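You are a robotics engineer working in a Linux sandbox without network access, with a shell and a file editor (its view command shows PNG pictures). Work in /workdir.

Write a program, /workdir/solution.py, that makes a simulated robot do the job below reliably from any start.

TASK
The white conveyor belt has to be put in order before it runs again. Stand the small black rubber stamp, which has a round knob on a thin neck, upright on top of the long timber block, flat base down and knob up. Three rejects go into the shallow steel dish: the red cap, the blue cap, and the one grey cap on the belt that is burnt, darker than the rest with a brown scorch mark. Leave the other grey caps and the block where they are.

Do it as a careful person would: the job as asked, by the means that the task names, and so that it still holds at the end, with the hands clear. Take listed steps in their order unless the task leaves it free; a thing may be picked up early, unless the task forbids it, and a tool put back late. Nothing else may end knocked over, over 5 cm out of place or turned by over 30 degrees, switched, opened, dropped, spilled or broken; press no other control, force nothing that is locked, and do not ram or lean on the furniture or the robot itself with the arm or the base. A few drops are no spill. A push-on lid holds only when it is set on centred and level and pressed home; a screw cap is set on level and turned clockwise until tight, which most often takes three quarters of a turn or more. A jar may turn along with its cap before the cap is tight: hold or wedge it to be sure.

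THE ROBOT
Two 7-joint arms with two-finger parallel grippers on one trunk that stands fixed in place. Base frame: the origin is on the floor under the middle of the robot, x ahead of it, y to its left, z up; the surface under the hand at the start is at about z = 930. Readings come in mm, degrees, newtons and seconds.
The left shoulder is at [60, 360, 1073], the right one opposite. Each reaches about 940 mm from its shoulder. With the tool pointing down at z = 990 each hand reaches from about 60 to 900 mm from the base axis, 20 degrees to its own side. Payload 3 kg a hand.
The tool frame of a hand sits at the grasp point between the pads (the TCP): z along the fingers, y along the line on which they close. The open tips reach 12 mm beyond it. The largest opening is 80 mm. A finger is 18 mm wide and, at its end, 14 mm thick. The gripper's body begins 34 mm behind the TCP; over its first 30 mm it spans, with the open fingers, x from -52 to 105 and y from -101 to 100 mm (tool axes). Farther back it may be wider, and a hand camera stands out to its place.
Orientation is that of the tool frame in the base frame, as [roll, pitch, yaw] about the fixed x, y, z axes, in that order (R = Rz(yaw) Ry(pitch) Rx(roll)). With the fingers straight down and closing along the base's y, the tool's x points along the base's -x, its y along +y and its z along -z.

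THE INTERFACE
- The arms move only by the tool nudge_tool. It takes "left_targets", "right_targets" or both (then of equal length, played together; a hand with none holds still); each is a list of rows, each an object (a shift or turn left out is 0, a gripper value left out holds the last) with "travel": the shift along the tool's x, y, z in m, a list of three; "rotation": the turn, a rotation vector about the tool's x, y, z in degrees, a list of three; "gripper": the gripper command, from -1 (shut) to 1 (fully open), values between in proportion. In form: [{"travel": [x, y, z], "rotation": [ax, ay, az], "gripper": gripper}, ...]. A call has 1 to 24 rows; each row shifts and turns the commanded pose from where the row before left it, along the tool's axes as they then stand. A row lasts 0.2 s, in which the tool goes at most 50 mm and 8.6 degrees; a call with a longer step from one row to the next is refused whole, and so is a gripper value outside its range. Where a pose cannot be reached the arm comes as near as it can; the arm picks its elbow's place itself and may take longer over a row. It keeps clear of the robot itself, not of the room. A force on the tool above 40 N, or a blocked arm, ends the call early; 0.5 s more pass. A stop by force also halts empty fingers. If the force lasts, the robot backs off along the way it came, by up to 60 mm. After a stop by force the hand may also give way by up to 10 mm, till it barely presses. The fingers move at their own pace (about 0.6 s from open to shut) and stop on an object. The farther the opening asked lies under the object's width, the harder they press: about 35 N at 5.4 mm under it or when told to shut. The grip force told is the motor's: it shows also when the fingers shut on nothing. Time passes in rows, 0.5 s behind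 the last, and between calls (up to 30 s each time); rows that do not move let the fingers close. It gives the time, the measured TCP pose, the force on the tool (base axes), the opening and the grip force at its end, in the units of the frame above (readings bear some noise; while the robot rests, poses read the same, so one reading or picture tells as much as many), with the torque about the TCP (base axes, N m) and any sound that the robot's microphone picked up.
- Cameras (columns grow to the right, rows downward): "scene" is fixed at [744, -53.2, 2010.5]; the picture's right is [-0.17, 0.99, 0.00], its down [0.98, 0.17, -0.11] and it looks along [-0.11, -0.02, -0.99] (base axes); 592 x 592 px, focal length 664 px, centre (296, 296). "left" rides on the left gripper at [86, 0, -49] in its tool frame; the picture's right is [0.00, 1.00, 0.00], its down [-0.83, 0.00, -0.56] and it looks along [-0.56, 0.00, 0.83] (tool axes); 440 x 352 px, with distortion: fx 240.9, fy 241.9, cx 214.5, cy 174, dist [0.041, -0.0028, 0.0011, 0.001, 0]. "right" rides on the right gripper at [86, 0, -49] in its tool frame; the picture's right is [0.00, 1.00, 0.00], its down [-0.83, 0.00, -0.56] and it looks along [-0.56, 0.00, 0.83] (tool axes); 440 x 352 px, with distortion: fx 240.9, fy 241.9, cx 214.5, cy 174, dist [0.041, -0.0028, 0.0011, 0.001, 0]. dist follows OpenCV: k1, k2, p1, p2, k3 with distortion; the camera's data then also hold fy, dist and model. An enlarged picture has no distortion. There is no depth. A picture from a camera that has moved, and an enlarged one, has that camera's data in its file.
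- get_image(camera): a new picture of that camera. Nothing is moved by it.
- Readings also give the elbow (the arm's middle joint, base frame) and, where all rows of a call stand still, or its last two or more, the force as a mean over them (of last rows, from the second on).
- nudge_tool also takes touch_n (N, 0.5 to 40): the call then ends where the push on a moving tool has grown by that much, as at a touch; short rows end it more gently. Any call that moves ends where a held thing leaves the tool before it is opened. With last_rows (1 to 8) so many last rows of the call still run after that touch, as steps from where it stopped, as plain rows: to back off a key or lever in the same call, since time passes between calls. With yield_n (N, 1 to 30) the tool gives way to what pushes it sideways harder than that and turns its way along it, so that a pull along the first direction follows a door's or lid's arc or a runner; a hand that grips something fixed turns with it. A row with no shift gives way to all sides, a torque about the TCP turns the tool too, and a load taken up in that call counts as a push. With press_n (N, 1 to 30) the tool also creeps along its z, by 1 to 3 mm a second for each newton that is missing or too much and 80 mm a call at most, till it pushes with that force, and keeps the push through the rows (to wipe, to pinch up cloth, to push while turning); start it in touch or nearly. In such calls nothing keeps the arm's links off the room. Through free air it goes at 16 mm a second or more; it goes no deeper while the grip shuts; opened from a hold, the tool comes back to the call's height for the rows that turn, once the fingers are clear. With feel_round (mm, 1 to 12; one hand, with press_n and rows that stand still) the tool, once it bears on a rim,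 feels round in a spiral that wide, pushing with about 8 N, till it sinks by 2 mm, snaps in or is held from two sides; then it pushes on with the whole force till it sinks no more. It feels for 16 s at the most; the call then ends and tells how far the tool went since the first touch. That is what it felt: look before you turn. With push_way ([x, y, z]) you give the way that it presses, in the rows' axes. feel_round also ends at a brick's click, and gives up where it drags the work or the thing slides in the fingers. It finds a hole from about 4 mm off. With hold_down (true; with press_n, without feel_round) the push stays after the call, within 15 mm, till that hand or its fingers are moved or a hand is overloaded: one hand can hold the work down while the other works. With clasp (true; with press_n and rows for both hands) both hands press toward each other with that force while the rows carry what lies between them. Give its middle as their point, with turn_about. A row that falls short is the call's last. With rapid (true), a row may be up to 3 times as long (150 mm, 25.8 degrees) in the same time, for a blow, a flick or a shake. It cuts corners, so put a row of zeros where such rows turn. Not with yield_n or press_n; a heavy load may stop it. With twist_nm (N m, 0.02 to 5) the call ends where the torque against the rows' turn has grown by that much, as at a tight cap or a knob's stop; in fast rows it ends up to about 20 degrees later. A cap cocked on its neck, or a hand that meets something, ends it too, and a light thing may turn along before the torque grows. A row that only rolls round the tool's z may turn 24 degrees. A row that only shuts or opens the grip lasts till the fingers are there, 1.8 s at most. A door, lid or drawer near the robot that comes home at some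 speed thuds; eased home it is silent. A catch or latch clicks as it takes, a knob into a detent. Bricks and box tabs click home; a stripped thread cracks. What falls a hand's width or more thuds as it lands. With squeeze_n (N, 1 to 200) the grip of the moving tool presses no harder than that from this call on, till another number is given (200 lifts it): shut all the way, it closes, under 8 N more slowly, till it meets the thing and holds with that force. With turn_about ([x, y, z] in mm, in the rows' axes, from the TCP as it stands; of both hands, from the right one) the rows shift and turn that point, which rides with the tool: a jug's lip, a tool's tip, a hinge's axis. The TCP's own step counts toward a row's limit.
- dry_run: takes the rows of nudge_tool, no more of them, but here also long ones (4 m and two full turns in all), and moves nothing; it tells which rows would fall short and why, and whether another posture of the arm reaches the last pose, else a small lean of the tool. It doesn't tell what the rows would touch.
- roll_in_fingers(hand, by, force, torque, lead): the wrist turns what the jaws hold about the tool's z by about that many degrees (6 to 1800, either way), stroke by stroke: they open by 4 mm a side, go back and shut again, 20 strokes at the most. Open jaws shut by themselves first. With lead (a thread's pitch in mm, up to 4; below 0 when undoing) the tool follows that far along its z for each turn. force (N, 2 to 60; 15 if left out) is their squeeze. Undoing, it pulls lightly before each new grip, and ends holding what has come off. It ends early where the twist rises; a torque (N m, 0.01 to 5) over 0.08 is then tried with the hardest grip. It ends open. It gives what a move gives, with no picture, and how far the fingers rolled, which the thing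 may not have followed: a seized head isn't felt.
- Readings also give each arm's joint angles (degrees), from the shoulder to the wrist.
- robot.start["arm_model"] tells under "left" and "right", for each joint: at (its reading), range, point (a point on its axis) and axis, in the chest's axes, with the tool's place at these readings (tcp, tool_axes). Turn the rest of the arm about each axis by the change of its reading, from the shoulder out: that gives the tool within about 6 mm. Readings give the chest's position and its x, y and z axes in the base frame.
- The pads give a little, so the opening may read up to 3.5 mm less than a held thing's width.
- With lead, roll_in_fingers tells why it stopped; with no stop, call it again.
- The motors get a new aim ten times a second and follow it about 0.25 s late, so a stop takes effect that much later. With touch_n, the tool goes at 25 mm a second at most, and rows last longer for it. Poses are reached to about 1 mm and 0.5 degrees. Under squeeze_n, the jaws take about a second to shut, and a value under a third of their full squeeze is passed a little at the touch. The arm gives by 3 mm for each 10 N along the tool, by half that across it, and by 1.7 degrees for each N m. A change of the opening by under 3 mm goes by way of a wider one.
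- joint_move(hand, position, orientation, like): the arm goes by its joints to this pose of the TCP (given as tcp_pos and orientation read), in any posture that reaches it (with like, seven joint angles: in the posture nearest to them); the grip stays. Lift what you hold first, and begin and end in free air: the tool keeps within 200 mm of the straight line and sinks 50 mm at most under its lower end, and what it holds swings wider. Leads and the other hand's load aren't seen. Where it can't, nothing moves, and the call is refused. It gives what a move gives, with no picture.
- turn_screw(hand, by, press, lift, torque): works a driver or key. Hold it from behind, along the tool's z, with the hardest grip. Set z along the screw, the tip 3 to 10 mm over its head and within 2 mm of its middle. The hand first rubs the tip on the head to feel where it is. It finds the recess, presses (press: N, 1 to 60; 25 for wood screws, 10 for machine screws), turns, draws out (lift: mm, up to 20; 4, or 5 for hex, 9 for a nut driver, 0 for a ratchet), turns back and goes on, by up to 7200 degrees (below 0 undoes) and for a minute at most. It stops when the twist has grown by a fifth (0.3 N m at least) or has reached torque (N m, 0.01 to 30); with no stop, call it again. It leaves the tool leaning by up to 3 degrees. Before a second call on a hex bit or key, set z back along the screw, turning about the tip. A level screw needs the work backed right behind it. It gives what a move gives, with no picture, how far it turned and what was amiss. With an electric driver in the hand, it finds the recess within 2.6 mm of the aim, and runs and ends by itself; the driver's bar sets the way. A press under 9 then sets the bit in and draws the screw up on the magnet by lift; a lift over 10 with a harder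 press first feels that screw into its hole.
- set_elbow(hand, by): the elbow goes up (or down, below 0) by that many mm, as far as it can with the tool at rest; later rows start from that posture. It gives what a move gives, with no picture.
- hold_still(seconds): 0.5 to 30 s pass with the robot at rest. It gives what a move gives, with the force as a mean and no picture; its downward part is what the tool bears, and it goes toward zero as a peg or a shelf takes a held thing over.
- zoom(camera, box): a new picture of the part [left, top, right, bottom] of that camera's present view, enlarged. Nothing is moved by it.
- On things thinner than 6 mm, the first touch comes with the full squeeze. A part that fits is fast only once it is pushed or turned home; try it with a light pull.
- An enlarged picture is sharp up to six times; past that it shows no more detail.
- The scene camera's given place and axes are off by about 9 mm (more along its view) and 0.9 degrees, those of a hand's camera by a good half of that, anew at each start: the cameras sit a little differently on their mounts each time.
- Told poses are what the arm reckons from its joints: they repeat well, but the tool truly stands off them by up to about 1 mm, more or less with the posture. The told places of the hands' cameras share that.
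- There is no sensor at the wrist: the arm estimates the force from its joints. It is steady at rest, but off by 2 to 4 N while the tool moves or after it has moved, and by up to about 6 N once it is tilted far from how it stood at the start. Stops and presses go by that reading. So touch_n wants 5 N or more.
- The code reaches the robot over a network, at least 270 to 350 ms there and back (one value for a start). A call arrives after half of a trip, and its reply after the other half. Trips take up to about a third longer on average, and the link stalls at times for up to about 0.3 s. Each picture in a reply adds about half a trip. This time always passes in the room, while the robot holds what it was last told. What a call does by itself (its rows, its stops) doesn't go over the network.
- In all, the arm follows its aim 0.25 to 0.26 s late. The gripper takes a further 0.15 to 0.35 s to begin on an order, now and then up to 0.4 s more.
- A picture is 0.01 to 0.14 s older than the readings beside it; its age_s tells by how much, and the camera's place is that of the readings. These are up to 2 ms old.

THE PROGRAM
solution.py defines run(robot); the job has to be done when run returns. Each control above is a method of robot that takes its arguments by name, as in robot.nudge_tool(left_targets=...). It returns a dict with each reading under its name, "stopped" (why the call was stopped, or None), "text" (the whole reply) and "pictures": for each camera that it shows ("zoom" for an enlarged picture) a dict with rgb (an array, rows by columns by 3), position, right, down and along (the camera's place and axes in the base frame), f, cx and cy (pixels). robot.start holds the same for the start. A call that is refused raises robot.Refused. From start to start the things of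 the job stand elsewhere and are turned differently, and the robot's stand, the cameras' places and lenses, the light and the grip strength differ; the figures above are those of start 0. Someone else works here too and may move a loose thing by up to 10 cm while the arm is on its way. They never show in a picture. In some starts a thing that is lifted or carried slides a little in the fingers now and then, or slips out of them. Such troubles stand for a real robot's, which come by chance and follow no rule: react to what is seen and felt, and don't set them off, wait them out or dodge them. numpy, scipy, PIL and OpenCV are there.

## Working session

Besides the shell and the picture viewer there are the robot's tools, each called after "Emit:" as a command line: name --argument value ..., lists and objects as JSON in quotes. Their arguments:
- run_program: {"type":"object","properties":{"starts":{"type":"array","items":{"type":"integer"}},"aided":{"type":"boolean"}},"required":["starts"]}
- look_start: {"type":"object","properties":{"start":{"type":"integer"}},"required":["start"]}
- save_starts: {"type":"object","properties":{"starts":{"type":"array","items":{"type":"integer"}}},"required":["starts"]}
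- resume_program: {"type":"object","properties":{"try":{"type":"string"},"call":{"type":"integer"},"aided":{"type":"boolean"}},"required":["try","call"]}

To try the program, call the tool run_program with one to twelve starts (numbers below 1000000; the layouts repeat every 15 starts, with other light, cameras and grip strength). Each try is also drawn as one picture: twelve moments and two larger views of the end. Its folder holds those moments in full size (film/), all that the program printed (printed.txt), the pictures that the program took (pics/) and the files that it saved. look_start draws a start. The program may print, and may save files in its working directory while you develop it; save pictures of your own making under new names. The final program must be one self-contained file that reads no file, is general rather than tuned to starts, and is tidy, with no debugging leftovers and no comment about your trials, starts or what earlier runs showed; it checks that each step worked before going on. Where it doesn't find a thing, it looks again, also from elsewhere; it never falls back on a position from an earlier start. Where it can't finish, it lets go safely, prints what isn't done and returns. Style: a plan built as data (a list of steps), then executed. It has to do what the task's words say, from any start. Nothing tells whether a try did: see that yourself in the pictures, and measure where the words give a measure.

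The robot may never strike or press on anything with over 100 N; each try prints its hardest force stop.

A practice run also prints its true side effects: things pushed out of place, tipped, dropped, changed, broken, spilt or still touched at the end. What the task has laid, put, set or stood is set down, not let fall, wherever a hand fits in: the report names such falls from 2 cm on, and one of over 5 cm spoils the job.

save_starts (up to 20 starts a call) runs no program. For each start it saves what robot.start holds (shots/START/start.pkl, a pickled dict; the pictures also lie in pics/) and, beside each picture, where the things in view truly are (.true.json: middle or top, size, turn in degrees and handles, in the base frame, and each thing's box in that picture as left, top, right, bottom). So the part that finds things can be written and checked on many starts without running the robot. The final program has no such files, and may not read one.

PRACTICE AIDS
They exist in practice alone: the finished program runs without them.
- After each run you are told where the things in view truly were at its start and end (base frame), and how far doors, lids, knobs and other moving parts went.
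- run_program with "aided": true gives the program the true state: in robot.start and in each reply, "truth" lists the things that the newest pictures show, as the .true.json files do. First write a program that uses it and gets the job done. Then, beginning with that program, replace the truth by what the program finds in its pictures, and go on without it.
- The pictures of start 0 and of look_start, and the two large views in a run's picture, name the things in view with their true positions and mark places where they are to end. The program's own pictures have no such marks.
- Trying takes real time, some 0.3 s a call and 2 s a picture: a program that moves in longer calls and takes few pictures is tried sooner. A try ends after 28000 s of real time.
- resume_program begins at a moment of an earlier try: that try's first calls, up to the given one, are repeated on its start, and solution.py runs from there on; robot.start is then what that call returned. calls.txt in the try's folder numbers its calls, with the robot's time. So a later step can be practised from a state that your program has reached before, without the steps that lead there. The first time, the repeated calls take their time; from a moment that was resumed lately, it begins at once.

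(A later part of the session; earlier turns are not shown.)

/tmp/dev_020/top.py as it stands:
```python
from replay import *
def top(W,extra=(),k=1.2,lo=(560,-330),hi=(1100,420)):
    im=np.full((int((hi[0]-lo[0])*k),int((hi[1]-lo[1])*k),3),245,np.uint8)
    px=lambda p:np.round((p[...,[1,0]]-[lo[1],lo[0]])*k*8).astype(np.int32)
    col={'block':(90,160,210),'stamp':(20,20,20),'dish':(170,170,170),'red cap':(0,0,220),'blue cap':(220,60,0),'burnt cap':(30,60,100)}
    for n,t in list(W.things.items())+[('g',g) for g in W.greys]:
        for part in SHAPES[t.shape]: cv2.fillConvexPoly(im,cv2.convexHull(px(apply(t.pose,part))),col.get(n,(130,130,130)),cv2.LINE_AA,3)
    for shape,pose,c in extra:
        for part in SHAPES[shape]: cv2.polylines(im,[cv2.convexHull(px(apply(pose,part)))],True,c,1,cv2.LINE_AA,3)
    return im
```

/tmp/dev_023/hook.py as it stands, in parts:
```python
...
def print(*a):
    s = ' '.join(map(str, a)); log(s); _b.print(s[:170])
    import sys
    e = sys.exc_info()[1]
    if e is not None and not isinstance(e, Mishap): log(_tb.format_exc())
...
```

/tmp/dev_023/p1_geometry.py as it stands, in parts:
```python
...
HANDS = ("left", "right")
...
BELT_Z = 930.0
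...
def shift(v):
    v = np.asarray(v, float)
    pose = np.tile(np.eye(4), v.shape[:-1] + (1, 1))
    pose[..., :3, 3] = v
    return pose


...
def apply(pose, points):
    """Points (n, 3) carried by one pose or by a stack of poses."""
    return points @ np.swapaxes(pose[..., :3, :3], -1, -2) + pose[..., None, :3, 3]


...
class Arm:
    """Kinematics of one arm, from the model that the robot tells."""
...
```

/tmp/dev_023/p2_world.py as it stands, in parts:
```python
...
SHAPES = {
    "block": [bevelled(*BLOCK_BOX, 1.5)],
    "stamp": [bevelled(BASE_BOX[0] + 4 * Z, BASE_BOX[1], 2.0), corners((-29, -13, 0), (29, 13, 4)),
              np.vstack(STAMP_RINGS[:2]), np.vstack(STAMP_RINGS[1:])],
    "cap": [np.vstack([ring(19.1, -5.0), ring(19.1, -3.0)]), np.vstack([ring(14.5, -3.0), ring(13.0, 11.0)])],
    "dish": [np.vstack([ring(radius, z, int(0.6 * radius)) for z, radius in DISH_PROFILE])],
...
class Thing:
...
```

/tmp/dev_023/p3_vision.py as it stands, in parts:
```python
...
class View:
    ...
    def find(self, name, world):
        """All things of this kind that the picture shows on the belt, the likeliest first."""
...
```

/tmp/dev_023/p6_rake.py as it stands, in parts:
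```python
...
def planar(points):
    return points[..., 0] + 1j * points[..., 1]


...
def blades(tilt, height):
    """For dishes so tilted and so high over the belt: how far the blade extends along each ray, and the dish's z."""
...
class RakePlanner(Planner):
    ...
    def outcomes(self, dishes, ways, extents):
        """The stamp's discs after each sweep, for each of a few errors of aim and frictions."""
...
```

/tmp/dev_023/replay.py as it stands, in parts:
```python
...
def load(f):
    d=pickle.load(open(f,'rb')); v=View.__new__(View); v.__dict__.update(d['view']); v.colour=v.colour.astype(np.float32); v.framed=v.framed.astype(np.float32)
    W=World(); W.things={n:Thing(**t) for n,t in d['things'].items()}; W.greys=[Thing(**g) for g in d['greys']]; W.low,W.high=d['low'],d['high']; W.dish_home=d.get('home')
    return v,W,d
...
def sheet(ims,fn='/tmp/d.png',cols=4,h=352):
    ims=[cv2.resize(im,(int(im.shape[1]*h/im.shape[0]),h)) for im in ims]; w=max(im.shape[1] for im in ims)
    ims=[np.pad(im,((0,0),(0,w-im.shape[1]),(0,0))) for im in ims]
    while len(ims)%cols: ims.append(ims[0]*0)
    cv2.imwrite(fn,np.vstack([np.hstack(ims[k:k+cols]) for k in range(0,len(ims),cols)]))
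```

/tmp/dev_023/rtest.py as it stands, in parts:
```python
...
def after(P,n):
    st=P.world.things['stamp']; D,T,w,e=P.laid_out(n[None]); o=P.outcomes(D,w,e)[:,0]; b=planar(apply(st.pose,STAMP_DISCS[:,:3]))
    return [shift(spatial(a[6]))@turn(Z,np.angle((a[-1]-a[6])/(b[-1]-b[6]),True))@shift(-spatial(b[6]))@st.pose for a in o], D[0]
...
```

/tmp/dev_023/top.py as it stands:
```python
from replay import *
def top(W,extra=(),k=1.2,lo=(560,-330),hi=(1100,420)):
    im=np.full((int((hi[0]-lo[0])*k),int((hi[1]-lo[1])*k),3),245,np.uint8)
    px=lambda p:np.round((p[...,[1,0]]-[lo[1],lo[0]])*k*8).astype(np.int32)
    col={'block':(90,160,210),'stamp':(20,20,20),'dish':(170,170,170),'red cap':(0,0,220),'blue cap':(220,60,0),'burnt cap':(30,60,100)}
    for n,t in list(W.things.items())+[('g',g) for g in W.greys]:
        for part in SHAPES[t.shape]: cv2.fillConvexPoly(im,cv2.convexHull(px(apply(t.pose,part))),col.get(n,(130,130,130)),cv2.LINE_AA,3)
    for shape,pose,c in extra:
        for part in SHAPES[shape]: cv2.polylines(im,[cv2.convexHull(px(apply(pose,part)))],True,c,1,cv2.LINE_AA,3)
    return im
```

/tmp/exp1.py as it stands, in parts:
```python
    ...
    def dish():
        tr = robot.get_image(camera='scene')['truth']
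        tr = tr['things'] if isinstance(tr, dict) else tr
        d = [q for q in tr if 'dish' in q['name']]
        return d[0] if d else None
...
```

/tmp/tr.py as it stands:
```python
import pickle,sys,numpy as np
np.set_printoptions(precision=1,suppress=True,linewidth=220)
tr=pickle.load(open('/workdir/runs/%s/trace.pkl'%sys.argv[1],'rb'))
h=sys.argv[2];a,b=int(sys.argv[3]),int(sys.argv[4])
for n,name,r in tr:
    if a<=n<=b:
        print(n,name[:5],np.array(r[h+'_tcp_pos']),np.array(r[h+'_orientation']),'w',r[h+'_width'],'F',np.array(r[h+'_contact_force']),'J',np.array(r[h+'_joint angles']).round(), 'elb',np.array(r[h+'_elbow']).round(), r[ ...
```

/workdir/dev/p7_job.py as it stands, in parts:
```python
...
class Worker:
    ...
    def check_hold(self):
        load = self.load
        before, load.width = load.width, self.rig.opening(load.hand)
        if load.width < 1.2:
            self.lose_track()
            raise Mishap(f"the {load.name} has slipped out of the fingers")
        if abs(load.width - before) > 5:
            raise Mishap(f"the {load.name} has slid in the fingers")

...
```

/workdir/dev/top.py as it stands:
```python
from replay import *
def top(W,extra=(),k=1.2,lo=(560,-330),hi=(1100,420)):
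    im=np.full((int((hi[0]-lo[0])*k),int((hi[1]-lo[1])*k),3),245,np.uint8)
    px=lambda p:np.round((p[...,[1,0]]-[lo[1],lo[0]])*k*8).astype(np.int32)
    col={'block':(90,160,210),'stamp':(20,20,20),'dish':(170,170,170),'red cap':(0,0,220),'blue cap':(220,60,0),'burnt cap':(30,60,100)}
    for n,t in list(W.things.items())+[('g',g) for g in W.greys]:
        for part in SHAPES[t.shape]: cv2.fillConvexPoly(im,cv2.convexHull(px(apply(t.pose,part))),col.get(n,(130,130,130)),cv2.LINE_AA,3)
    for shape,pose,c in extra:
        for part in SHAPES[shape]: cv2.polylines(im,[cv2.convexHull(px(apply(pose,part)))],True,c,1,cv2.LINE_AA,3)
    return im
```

```bash
cd /workdir/dev; cat > /tmp/a.py <<'E'
from top import *
import p6_rake,re,sys
start=pickle.load(open(glob.glob('/workdir/shots/*/start.pkl')[0],'rb'))
arms={h:Arm(h,start) for h in HANDS}
ims=[]
for f in sorted(glob.glob('/workdir/runs/%s_start*/stroke*.pkl'%sys.argv[1])):
    d=pickle.load(open(f,'rb')); folder=f.rsplit('/',1)[0]
    vs=[(int(g[-7:-4]),g) for g in glob.glob(folder+'/view???.pkl')]
    later=sorted(v for v in vs if v[0]>d['n1'])
    v,W,_=load(later[0][1]); W.things={n:Thing(**t) for n,t in d['things'].items()}
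    act=None
    for n,g in later[:4]:
        v2,W2,_=load(g); s=v2.find('stamp',W2)
        if s: act=s[0]; break
    pl=RakePlanner(arms,W); dish=(d['start']@d['hold'])[None]
    tilt=np.degrees(np.arccos(dish[:,2,2])); height=np.array([apply(dish[0],np.vstack(SHAPES['dish']))[:,2].min()-BELT_Z])
    im=top(W,[('dish',dish[0],(0,140,0)),('dish',shift(d['way'])@dish[0],(0,140,0))]+([('stamp',act.pose,(0,0,255))] if act else []),k=0.8,lo=(650,-260),hi=(1150,330))
    out=[]
    for bt,c in ((26,(255,0,0)),(20,(200,0,200))):
        p6_rake.BLADE_TOP=bt
        ext,_=blades(tilt,height); after=pl.outcomes(dish,planar(d['way'])[None],ext)[:,0]
        for a in after:
            px=np.round(np.column_stack([a.imag+260,a.real-650])*0.8).astype(np.int32)
            cv2.line(im,tuple(px[4]),tuple(px[8]),c,1); cv2.line(im,tuple(px[6]),tuple(px[-1]),c,1)
        if act: out.append(np.abs(after[:,6]-planar(apply(act.pose,np.array([[0,0,10.]])))[0]).round())
    cv2.putText(im,f[18:-4]+' t%.0f h%.0f'%(tilt[0],height[0]),(3,14),0,0.5,(0,0,0)); ims.append(im); print(f[18:-4],d['n1']-d['n0'],out)
sheet(ims,cols=4,h=330)
E
./py /tmp/a.py 023
```

```text
start31/stroke078 10 [array([158., 191., 205.]), array([ 77., 253., 252.])]
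start35/stroke057 10 [array([29., 34., 34.]), array([ 6., 32., 32.])]
start40/stroke077 10 [array([20., 36., 38.]), array([69., 61., 32.])]
start40/stroke144 6 [array([29.,  8.,  5.]), array([13.,  1.,  4.])]
start43/stroke057 11 [array([216., 216., 216.]), array([216., 216., 216.])]
start43/stroke096 17 [array([26., 25., 24.]), array([26., 25., 24.])]
start43/stroke148 11 [array([26., 26., 26.]), array([26., 26., 26.])]
start46/stroke077 3 [array([189.,   5.,  28.]), array([1., 4., 4.])]
start46/stroke104 10 [array([79., 72., 78.]), array([27., 27., 49.])]
start46/stroke141 9 [array([50., 50., 50.]), array([50., 50., 50.])]
start46/stroke172 9 [array([110., 116., 113.]), array([112., 117., 113.])]
start50/stroke057 10 [array([31., 48., 44.]), array([18., 22., 26.])]
start80/stroke055 2 []
start80/stroke079 2 [array([242.,   8.,   7.]), array([4., 7., 8.])]
start80/stroke135 12 [array([327., 329., 329.]), array([329., 330., 331.])]
start85/stroke077 10 [array([100.,  76.,  72.]), array([176., 169., 118.])]
```

View /tmp/d.png

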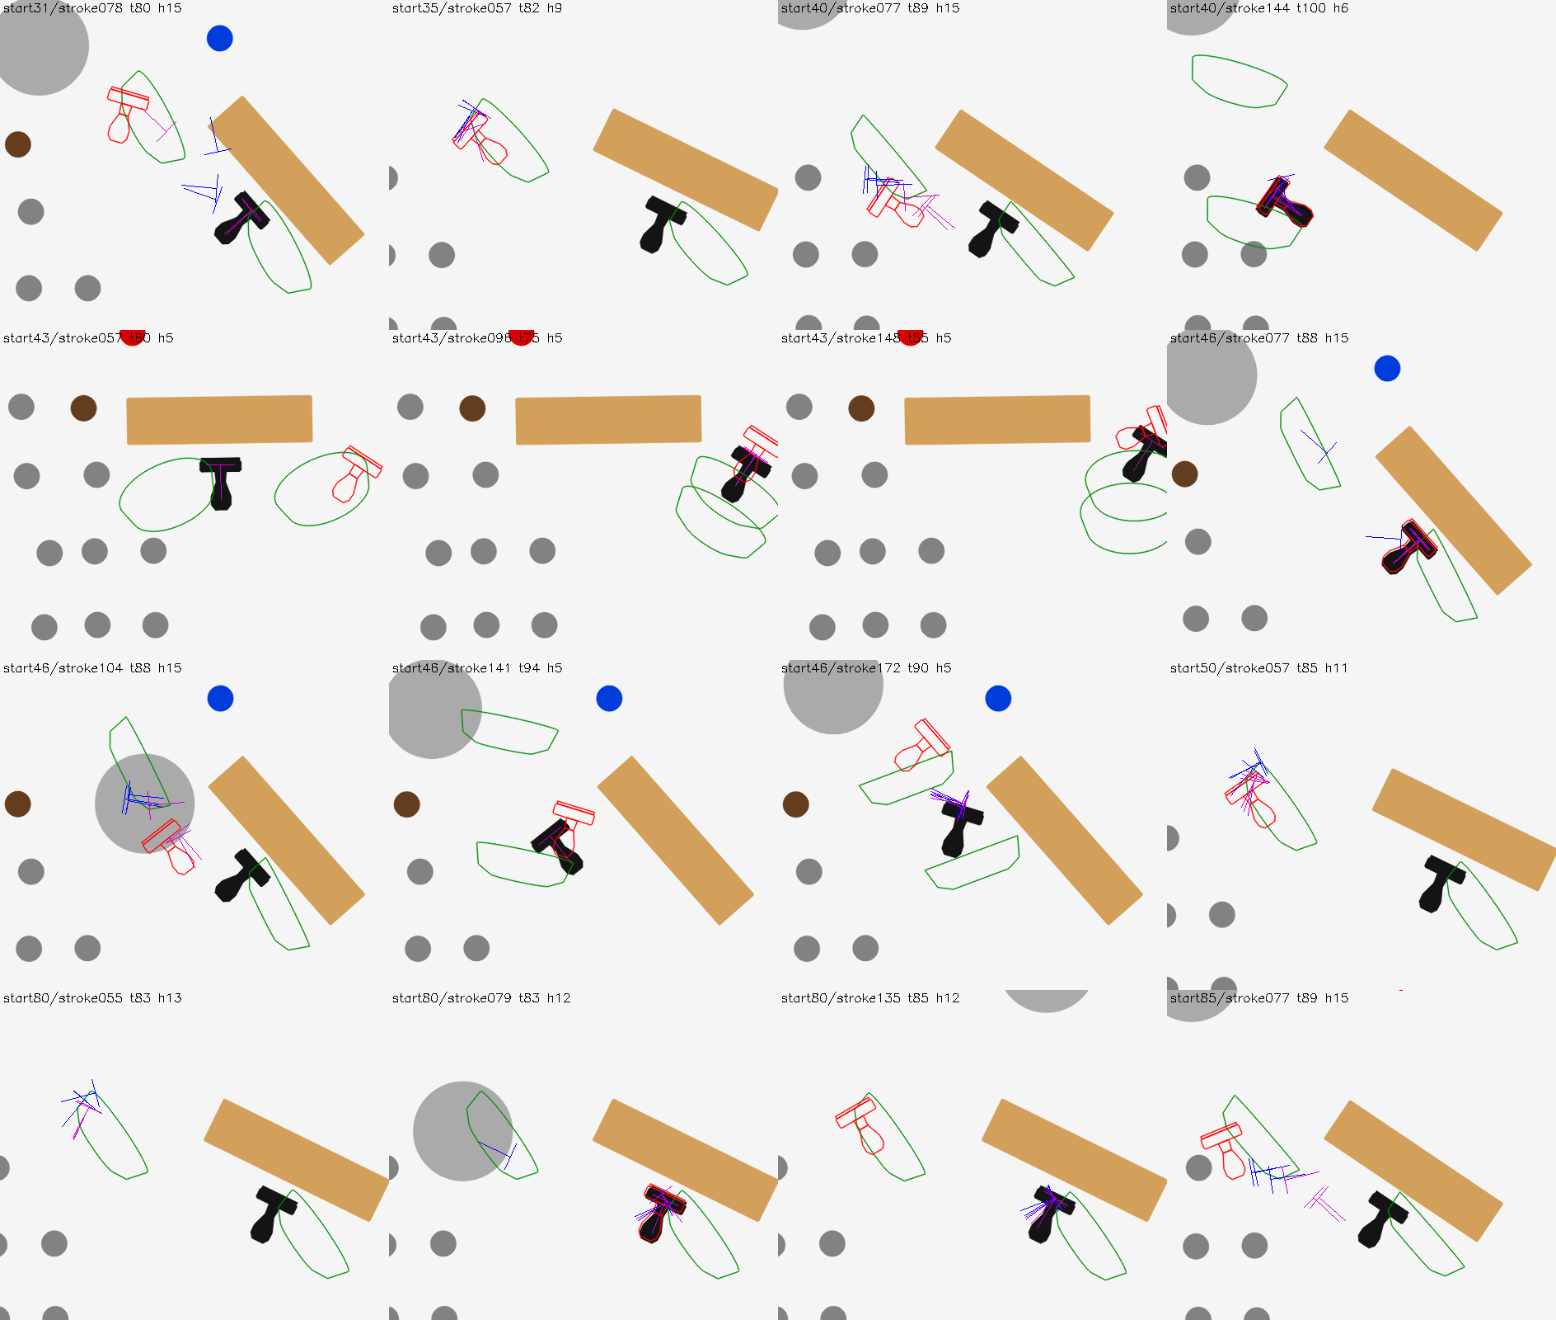

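```bash
cd /workdir/dev; sed -i 's|^    tilt=np.degrees(np.arccos(dish\[:,2,2\])); |    tilt=np.degrees(np.arccos(dish[:,2,2])); dish=shift(dish[:,:3,3])@turn(Z,bearing(dish[:,:3,2]))@turn(Y,tilt); |' /tmp/a.py; cp /tmp/a.py pred.py; ./py pred.py 023; ./py /tmp/tr.py 023_start80 left 50 82 | cut -c1-210;  ./py /tmp/tr.py 023_start85 left 74 90 | cut -c1-210; grep "stroke" ../runs/023_start80/log.txt | head -9
```

```text
start31/stroke078 10 [array([72., 21., 21.]), array([114.,  79.,  45.])]
start35/stroke057 10 [array([34., 34., 34.]), array([24., 32., 32.])]
start40/stroke077 10 [array([17., 50., 50.]), array([64., 57., 30.])]
start40/stroke144 6 [array([173., 156., 154.]), array([164., 107., 144.])]
start43/stroke057 11 [array([29., 31., 25.]), array([ 35., 104.,  30.])]
start43/stroke096 17 [array([6., 6., 5.]), array([6., 6., 5.])]
start43/stroke148 11 [array([12.,  7., 14.]), array([12.,  7., 14.])]
start46/stroke077 3 [array([225., 228., 232.]), array([125., 127., 163.])]
start46/stroke104 10 [array([84., 78., 83.]), array([26., 26., 54.])]
start46/stroke141 9 [array([143., 126., 121.]), array([131.,  72.,  72.])]
start46/stroke172 9 [array([20., 19., 20.]), array([20., 19., 21.])]
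start50/stroke057 10 [array([31., 48., 44.]), array([18., 22., 26.])]
start80/stroke055 2 []
start80/stroke079 2 [array([327., 326., 320.]), array([315., 315., 316.])]
start80/stroke135 12 [array([22., 39., 39.]), array([89., 15., 15.])]
start85/stroke077 10 [array([100.,  64.,  60.]), array([169., 164., 137.])]
50 nudge [ 511.2 -278.9 1079.2] [160.3 -29.8  17.7] w 29.7 F [ 1.5  0.5 -1.6] J [ 63.  30.  -7.  85. -28.  41. -92.] elb [ 172.  160. 1306.] None
52 nudge [ 573.2 -297.3  989.3] [160.3 -29.8  17.7] w 29.7 F [0.9 0.9 0.6] J [ 59.  46.  -6.  72. -27.  36. -94.] elb [ 215.  123. 1236.] None
53 nudge [ 587.9 -303.4  965.2] [160.3 -29.8  17.7] w 29.7 F [ 0.7 -0.2  2.1] J [ 58.  51.  -6.  67. -27.  36. -94.] elb [ 226.  115. 1210.] None
54 nudge [ 587.1 -304.5  966.4] [159.8 -30.   18.1] w 4.3 F [-1.  -2.1  1.4] J [ 58.  50.  -6.  67. -27.  36. -94.] elb [ 226.  114. 1211.] None
55 nudge [ 589.5 -303.1  993.6] [160.9 -29.9  17.9] w 4.3 F [ 1.3 -0.6 -3.4] J [ 57.  49.  -5.  66. -26.  40. -96.] elb [ 225.  118. 1218.] None
57 nudge [ 812.3 -127.7 1056.9] [-179.    53.6  142.3] w 0.0 F [0.6 0.4 1.3] J [ 36.  51.  -3.  64.  26.  12. -25.] elb [ 304.  188. 1206.] None
58 nudge [ 812.1 -128.  1056.6] [-179.3   53.6  142. ] w 20.1 F [0.2 1.4 1.7] J [ 36.  51.  -3.  64.  26.  12. -25.] elb [ 304.  188. 1206.] None
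59 nudge [ 793.6 -112.9 1074.3] [-179.3   53.7  142. ] w 20.1 F [2.  0.8 1. ] J [ 35.  44.  -1.  74.  27.   9. -28.] elb [ 289.  200. 1242.] None
60 nudge [ 768.3  -92.2 1097.3] [-179.3   53.7  142.1] w 20.1 F [ 1.3 -0.7  1.1] J [ 34.  36.   1.  84.  28.   7. -30.] elb [ 268.  218. 1281.] None
61 nudge [ 768.7  -91.8 1216.6] [-179.4   53.4  142. ] w 20.1 F [1.5 0.5 0.6] J [ 40.  31. -10.  76.  24.  22. -22.] elb [ 246.  221. 1303.] None
62 joint [ 682.2  350.4 1310.9] [179.5  28.6 157. ] w 20.1 F [0.8 0.1 0.2] J [  9.  -3. -11.  96.  12.  61. -28.] elb [ 124.  365. 1393.] None
63 joint [ 330.1  540.  1320.4] [-179.9    0.2 -179.8] w 20.1 F [0.9 0.5 1.4] J [-33. -37.  -0. 116.   0. 101. -33.] elb [ -45.  291. 1374.] None
64 joint [ 330.1  540.3 1320. ] [-179.9    0.  -179.9] w 20.1 F [0.9 0.1 1. ] J [-33. -37.  -0. 116.  -0. 101. -33.] elb [ -45.  292. 1375.] None
65 joint [ 330.3  540.2 1320. ] [-179.9   -0.1 -179.9] w 20.1 F [0.8 0.7 0.8] J [-33. -37.  -0. 116.  -0. 101. -33.] elb [ -45.  292. 1375.] None
66 nudge [ 330.3  540.2 1320. ] [-179.9   -0.1 -179.9] w 20.1 F [0.3 1.  0.7] J [-33. -37.  -0. 116.  -0. 101. -33.] elb [ -45.  292. 1375.] None
68 nudge [ 330.3  540.2 1320. ] [-179.9   -0.1 -179.9] w 30.0 F [0.  0.8 0.5] J [-33. -37.  -0. 116.  -0. 101. -33.] elb [ -45.  292. 1375.] None
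69 nudge [ 330.5  540.2 1319.9] [-179.9   -0.1 -179.9] w 30.0 F [0.7 0.6 2. ] J [-33. -37.  -0. 116.  -0. 101. -33.] elb [ -45.  292. 1375.] None
70 joint [ 330.5  540.  1319.7] [-179.9   -0.1  180. ] w 30.0 F [0.4 0.2 1.2] J [-33. -37.  -0. 116.  -0. 101. -33.] elb [ -45.  292. 1375.] None
71 joint [ 330.3  540.  1319.7] [-179.9   -0.1  180. ] w 30.0 F [ 1.3 -0.3  0. ] J [-33. -37.  -0. 116.  -0. 101. -33.] elb [ -45.  292. 1375.] None
72 joint [ 658.   392.6 1306.5] [163.5  -3.5 107.7] w 30.0 F [1.1 0.2 0.2] J [  1.  -1.  -2.  89.  -8.  77. -73.] elb [ 139.  361. 1390.] None
73 joint [ 756.1  -78.4 1182. ] [160.5 -29.8  31.9] w 30.0 F [ 1.  -0.7 -0.4] J [  39.   36.   -6.   62.  -18.   53. -111.] elb [ 261.  208. 1281.] None
74 nudge [ 757.   -80.1 1081.2] [160.4 -29.2  32. ] w 30.0 F [0.1 1.2 0. ] J [  39.   38.   -6.   73.  -20.   41. -106.] elb [ 266.  205. 1273.] None
76 nudge [819.3 -82.7 989.4] [160.4 -29.5  32. ] w 30.0 F [0.9 0.5 0.8] J [  35.   57.   -5.   54.  -19.   40. -109.] elb [ 318.  189. 1177.] None
77 nudge [836.8 -81.5 967.1] [160.3 -29.5  32.1] w 30.0 F [ 0.8 -0.3 -0.3] J [  34.   65.   -4.   42.  -18.   43. -111.] elb [ 332.  188. 1131.] None
78 nudge [836.4 -83.9 969.2] [159.3 -29.7  32. ] w 2.6 F [-1.9  0.4  2.6] J [  34.   64.   -4.   44.  -18.   41. -111.] elb [ 331.  188. 1136.] None
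79 nudge [837.4 -80.8 992.9] [161.5 -29.3  32. ] w 2.6 F [ 0.5 -0.2 -3. ] J [  33.   66.   -4.   36.  -17.   49. -112.] elb [ 332.  187. 1126.] None
81 nudge [ 823.5 -105.8 1027.4] [147.3  19.5  81.3] w 0.0 F [0.5 0.  0.5] J [ 30.  56.   2.  52.   3.  34. -64.] elb [ 326.  203. 1180.] stopped in row 14 (left hand): the held thing left the tool; the commande
82 nudge [ 823.6 -105.8 1027. ] [147.3  19.5  81.3] w 20.1 F [ 0.4  0.2 -0.1] J [ 30.  56.   2.  52.   3.  34. -64.] elb [ 326.  203. 1180.] None
74 nudge [ 575.4 -157.9  996.6] [161.1 -25.4  34. ] w 30.4 F [ 1.5 -2.7 -2.6] J [ 55.  27.  -8. 100. -32.  34. -79.] elb [ 195.  190. 1317.] None
75 nudge [ 589.7 -159.   969.9] [161.1 -25.   34.4] w 30.4 F [ 0.2 -1.9 -1.3] J [ 54.  31.  -8.  97. -32.  32. -78.] elb [ 208.  180. 1302.] None
76 nudge [ 588.6 -160.7  971.3] [160.3 -25.   34.1] w 2.6 F [-0.1 -4.7 -0.1] J [ 54.  31.  -8.  98. -32.  31. -78.] elb [ 207.  180. 1302.] None
77 nudge [ 591.  -156.4  998.2] [162.1 -25.1  34.6] w 2.6 F [ 2.  -0.5 -6.7] J [ 53.  29.  -7.  96. -30.  36. -81.] elb [ 204.  187. 1310.] None
79 nudge [ 813.2 -159.  1065.7] [-166.2   62.5  160.2] w 2.6 F [ 1.3 -0.9 -6.6] J [ 40.  57.  -6.  58.  26.   2. -14.] elb [ 304.  167. 1174.] None
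80 nudge [ 960.8   92.3 1068.3] [-170.7   62.5  156.2] w 2.6 F [ 2.3 -2.  -7. ] J [ 12.  71.  15.  31.  24.  21. -39.] elb [ 374.  274. 1102.] None
81 nudge [ 959.9   93.4 1028.4] [-169.1   60.2  157.4] w 2.6 F [ 3.4 -1.2 -4.2] J [ 11.  73.  16.  31.  24.  21. -39.] elb [ 375.  274. 1087.] None
82 nudge [ 901.1   -8.8 1029.2] [-170.    60.5  156.8] w 2.6 F [ 6.5  3.2 -0.6] J [ 19.  61.  13.  55.  27.   6. -35.] elb [ 353.  242. 1157.] None
83 nudge [ 842.6 -111.3 1029.8] [-170.1   60.6  156.7] w 2.6 F [ 5.4  2.  -1.9] J [ 33.  59.   1.  58.  26.   2. -22.] elb [ 323.  189. 1163.] None
84 nudge [ 815.6 -158.  1030. ] [-170.2   60.6  156.7] w 2.6 F [ 4.1  2.9 -1.2] J [ 40.  61.  -7.  56.  26.   2. -13.] elb [ 307.  163. 1157.] None
85 nudge [ 819.1 -152.  1027.1] [-169.3   60.   157.4] w 2.6 F [ 2.1 -1.1 -4.8] J [ 39.  60.  -6.  57.  26.   3. -15.] elb [ 310.  167. 1158.] None
86 nudge [ 821.5 -152.8 1066.2] [-168.2   62.   158.3] w 2.6 F [ 2.3 -2.1 -8.1] J [ 39.  58.  -6.  56.  25.   4. -14.] elb [ 307.  170. 1170.] None
87 nudge [ 812.6 -157.8 1065.7] [-167.6   63.1  158.8] w 2.6 F [ 2.5 -0.5 -7.6] J [ 40.  57.  -5.  59.  26.   1. -15.] elb [ 303.  168. 1175.] None
89 nudge [ 589.8 -158.6 1001. ] [161.1 -25.   34.3] w 0.0 F [ 1.3 -1.8 -1. ] J [ 49.  28.  -3.  96. -33.  36. -79.] elb [ 208.  194. 1312.] None
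90 nudge [ 590.2 -159.  1001. ] [161.1 -25.   34.3] w 19.8 F [ 1.2 -1.5 -2.7] J [ 49.  28.  -3.  96. -33.  36. -79.] elb [ 209.  193. 1311.] None
46: stroke left way [-150. -305.] cost 4.3 slack 6 [244 340 125  83  32  12  93  31   8 -10] 45s
46: stroke left way [-156. -302.] cost 4.4 slack 7 [243 340 128  84  33  10  97  29   4   0] 44s
46: stroke right None None 27s
67: stroke left way [-150. -305.] cost 4.3 slack 8 [244 340 124  77  37  14  96  23   4  -1] 11s
67: stroke left way [-150. -305.] cost 4.3 slack 7 [244 340 125  83  32  12  93  31   7  -6] 11s
67: stroke right None None 17s
91: stroke left way [-161. -299.] cost 4.4 slack 8 [242 340 132  82  38   8  98  29   3  -2] 12s
91: stroke left way [-149. -304.] cost 4.2 slack 8 [244 339 125  83  33  13  92  31   8 -10] 12s
91: stroke right None None 13s
```

View /tmp/d.png

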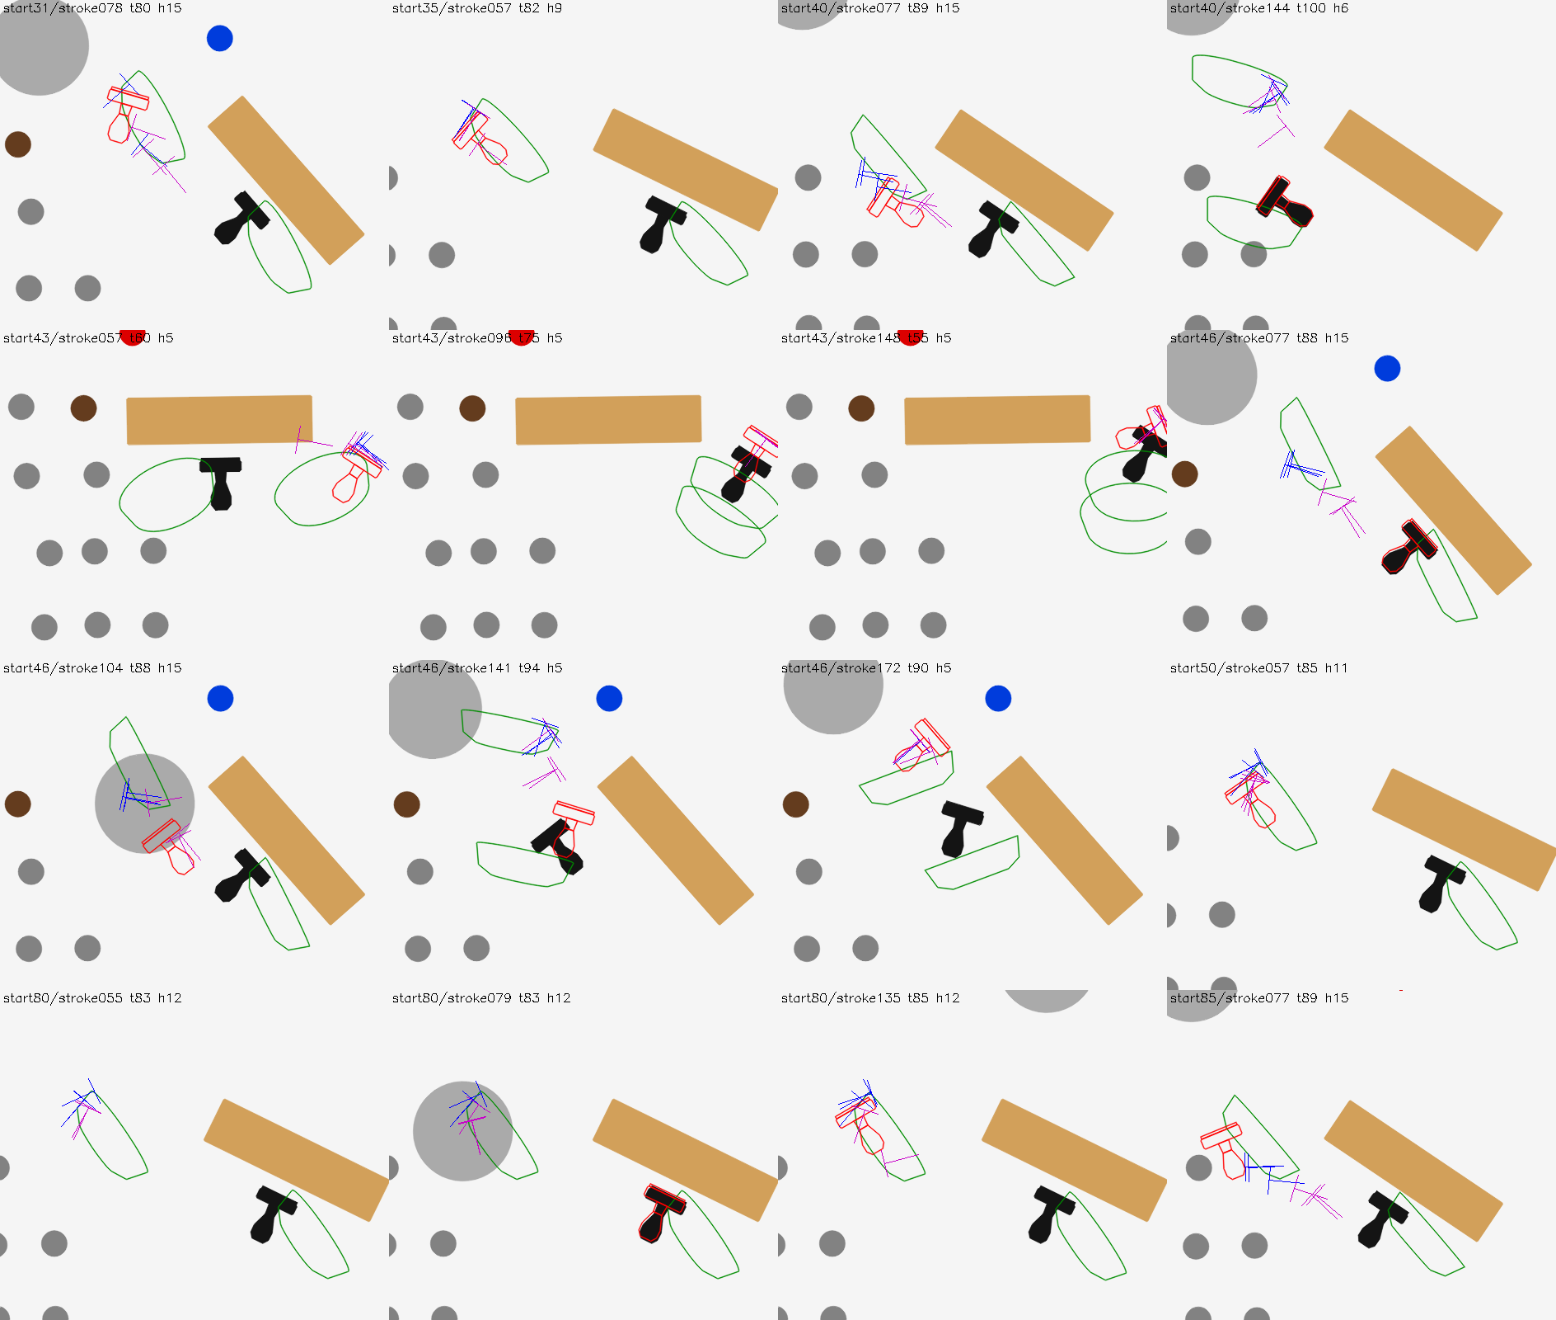

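```bash
cd /workdir/dev; cat slips.py; for r in 019 020 021 022 023; do echo "run $r"; for f in ../runs/${r}_start*/log.txt; do s=${f#*start}; echo -n "${s%/*}: held $(grep -c ' held ' $f) [$(grep -o 'the [a-z ]* has slipped\|has lost what\|has slid' $f | sed 's/the //;s/ has slipped//' | tr '\n' ',')]; "; done; echo; done; grep -h "gripper_force" /dev/null; ./py - <<'E'
import pickle,glob,numpy as np
for f in sorted(glob.glob('/workdir/runs/023_start*/trace.pkl')):
    tr=pickle.load(open(f,'rb'))
    g=[(r[h+'_gripper_force']) for n,_,r in tr for h in ('left','right') if 1.5<r[h+'_width']<6]
    g2=[(r[h+'_gripper_force']) for n,_,r in tr for h in ('left','right') if 36<r[h+'_width']<40.5]
    print(f[14:-10],np.median(g),np.median(g2))
E
```

```text
import sys,pickle,glob,re,numpy as np
np.set_printoptions(precision=0,suppress=True,linewidth=200)
for d in sorted(glob.glob('/workdir/runs/%s_start*'%sys.argv[1]),key=lambda d:int(d.split('start')[1])):
    try: tr=pickle.load(open(d+'/trace.pkl','rb'))
    except Exception: continue
    log=[l.rstrip().split(': ',1) for l in open(d+'/log.txt') if re.match(r'\d+: ',l)]
    takes=[(int(n),t.split()) for n,t in log if t.startswith('take')]; helds=[(int(n),t) for n,t in log if t.startswith('  held')]
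    print(d[-12:],'lifts:',' '.join([t for m,t in takes if m<=n][-1][1][:3] for n,_ in helds)[:150])
    for k,(n,name,r) in enumerate(tr):
        if r['stopped'] and 'left the tool' in r['stopped']:
            t=[t for m,t in takes if m<n][-1]; h='left' if 'left' in t else 'right'
            n0=[m for m,_ in helds if m<=n]; n0=n0[-1] if n0 else 0; t0=[q['t'] for m,_,q in tr if m==n0]
            print('    lost',t[1],h,'call',n,name,'(+%d calls, %.0f s)'%(n-n0,r['t']-t0[0] if t0 else -1),'from',np.array(tr[k-1][2][h+'_tcp_pos']),'to',np.array(r[h+'_tcp_pos']),np.array(r[h+'_orientation']),'w',tr[k-1][2][h+'_width'],r[h+'_width'],'F',tr[k-1][2][h+'_gripper_force'])
run 019
30: held 4 []; 31: held 6 []; 32: held 4 []; 33: held 4 []; 34: held 5 []; 35: held 7 []; 36: held 5 []; 37: held 4 []; 38: held 5 []; 40: held 8 []; 43: held 6 [has lost what,]; 44: held 5 []; 
run 020
100: held 4 []; 46: held 121 [has lost what,has lost what,]; 50: held 9 [has lost what,has lost what,has lost what,]; 55: held 3 []; 58: held 6 [has lost what,]; 61: held 11 []; 65: held 6 [has lost what,has lost what,]; 70: held 9 []; 76: held 9 []; 80: held 8 [has lost what,has lost what,has lost what,has lost what,]; 85: held 126 [has lost what,has lost what,has lost what,dish,]; 95: held 15 [has lost what,has lost what,has lost what,has lost what,has lost what,has lost what,has lost what,has lost what,]; 
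run 021
50: held 2 [has lost what,has lost what,]; 80: held 2 [has lost what,has lost what,]; 85: held 1 [has lost what,]; 95: held 2 [has lost what,has lost what,]; 
run 022
*: held  []; 
run 023
31: held 7 []; 35: held 7 []; 40: held 3 [dish,]; 43: held 24 [has lost what,]; 46: held 12 [dish,]; 50: held 6 [stamp,]; 80: held 10 [dish,has lost what,]; 85: held 7 [dish,]; 
023_start31 22.2 22.0
023_start35 32.849999999999994 32.8
023_start40 35.9 14.3
023_start43 26.0 25.9
023_start46 29.0 28.6
023_start50 43.1 42.650000000000006
023_start80 35.9 35.9
023_start85 29.1 28.8grep: ../runs/022_start*/log.txt: No such file or directory
grep: ../runs/022_start*/log.txt: No such file or directory
```

```bash
cd /workdir/runs; grep -h "spot burnt cap .* 956\]" 01[5-9]_start*/log.txt 02*_start*/log.txt | awk '{print $5, $NF}' | sort | awk '{a[$1]=a[$1]" "$2} END{for(k in a) print k, a[k]}'; cat ../dev/rtest.py ../dev/ed.py
```

```text
scene  0.48 0.50 0.51 0.51 0.51 0.54 0.57 0.57 0.58 0.60 0.60 0.61 0.61 0.61 0.62 0.62 0.62 0.65 0.65 0.69 0.70 0.71 0.71 0.75 0.77 0.78 0.90
right  0.45 0.48 0.48 0.48 0.51 0.52 0.55 0.55 0.56 0.56 0.56 0.57 0.58 0.58 0.60 0.61 0.62 0.63 0.63 0.64 0.64 0.64 0.65 0.66 0.66 0.66 0.68 0.69 0.70 0.70 0.77
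from top import *
from study import start
def world(i,run='019'):
    return load(sorted(f for f in glob.glob(f'/workdir/runs/{run}_start{i}/view*.pkl') if int(f[-7:-4])>47)[0])[1]
def after(P,n):
    st=P.world.things['stamp']; D,T,w,e=P.laid_out(n[None]); o=P.outcomes(D,w,e)[:,0]; b=planar(apply(st.pose,STAMP_DISCS[:,:3]))
    return [shift(spatial(a[6]))@turn(Z,np.angle((a[-1]-a[6])/(b[-1]-b[6]),True))@shift(-spatial(b[6]))@st.pose for a in o], D[0]
if __name__=='__main__':
  ims=[]
  for i in map(int,sys.argv[3:]):
    W=world(i); P=RakePlanner({h:Arm(h,start(i%15)) for h in HANDS},W)
    P.chance=np.random.default_rng(int(time.time()*1000))
    for k in range(int(sys.argv[2])):
        t=time.time(); hand=min(HANDS,key=lambda h:np.linalg.norm(W.things['stamp'].place-P.arms[h].shoulder)); s=P.stroke(hand)
        if s is None:
            print(i,'none %.0fs'%(time.time()-t)); ims.append(top(W,k=0.9,lo=(700,-260),hi=(1110,320))); break
        p,D=after(P,P.last[0]); im=top(W,[('dish',D,(0,160,0)),('dish',shift(s.way)@D,(0,160,0)),('stamp',p[0],(0,0,255)),('stamp',p[1],(255,0,255)),('stamp',p[2],(255,0,0))],k=0.9,lo=(700,-260),hi=(1110,320))
        T=s.start; q=((T[[1,0],3]-[-260,700])*0.9).astype(int); r=(((T[:3,3]-80*T[:3,2])[[1,0]]-[-260,700])*0.9).astype(int); cv2.line(im,tuple(map(int,q)),tuple(map(int,r)),(255,0,0),2); ims.append(im)
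        W.things['stamp'].pose=p[P.chance.integers(3)]; keep=dict(W.things); [W.things.pop(n,None) for n in ('dish',*REJECTS)]; h=P.holds('stamp'); W.things.update(keep)
        print(i,hand[0],'%.1f'%P.last[1],'sl %.1f'%P.arms[hand].slack(s.start),np.round(P.last[0]*[1,1,1,1,100,1,1,1,1,10]).astype(int),'->',*[q[:2,3].round().astype(int) for q in p],'hold',h and (round(float(h[0][0]),1),h[0][1][0]),'%.0fs'%(time.time()-t),flush=True)
        if h: break
  sheet(ims,sys.argv[1],cols=4,h=300)
def edit(f,pairs):
    s=open('/workdir/dev/'+f).read()
    for a,b in pairs:
        assert s.count(a)==1,(f,a,s.count(a))
        s=s.replace(a,b)
    open('/workdir/dev/'+f,'w').write(s)
def span(f,a,b,new):
    s=open('/workdir/dev/'+f).read(); i=s.index(a); j=len(s) if b is None else s.index(b,i)
    open('/workdir/dev/'+f,'w').write(s[:i]+new+s[j:])
```

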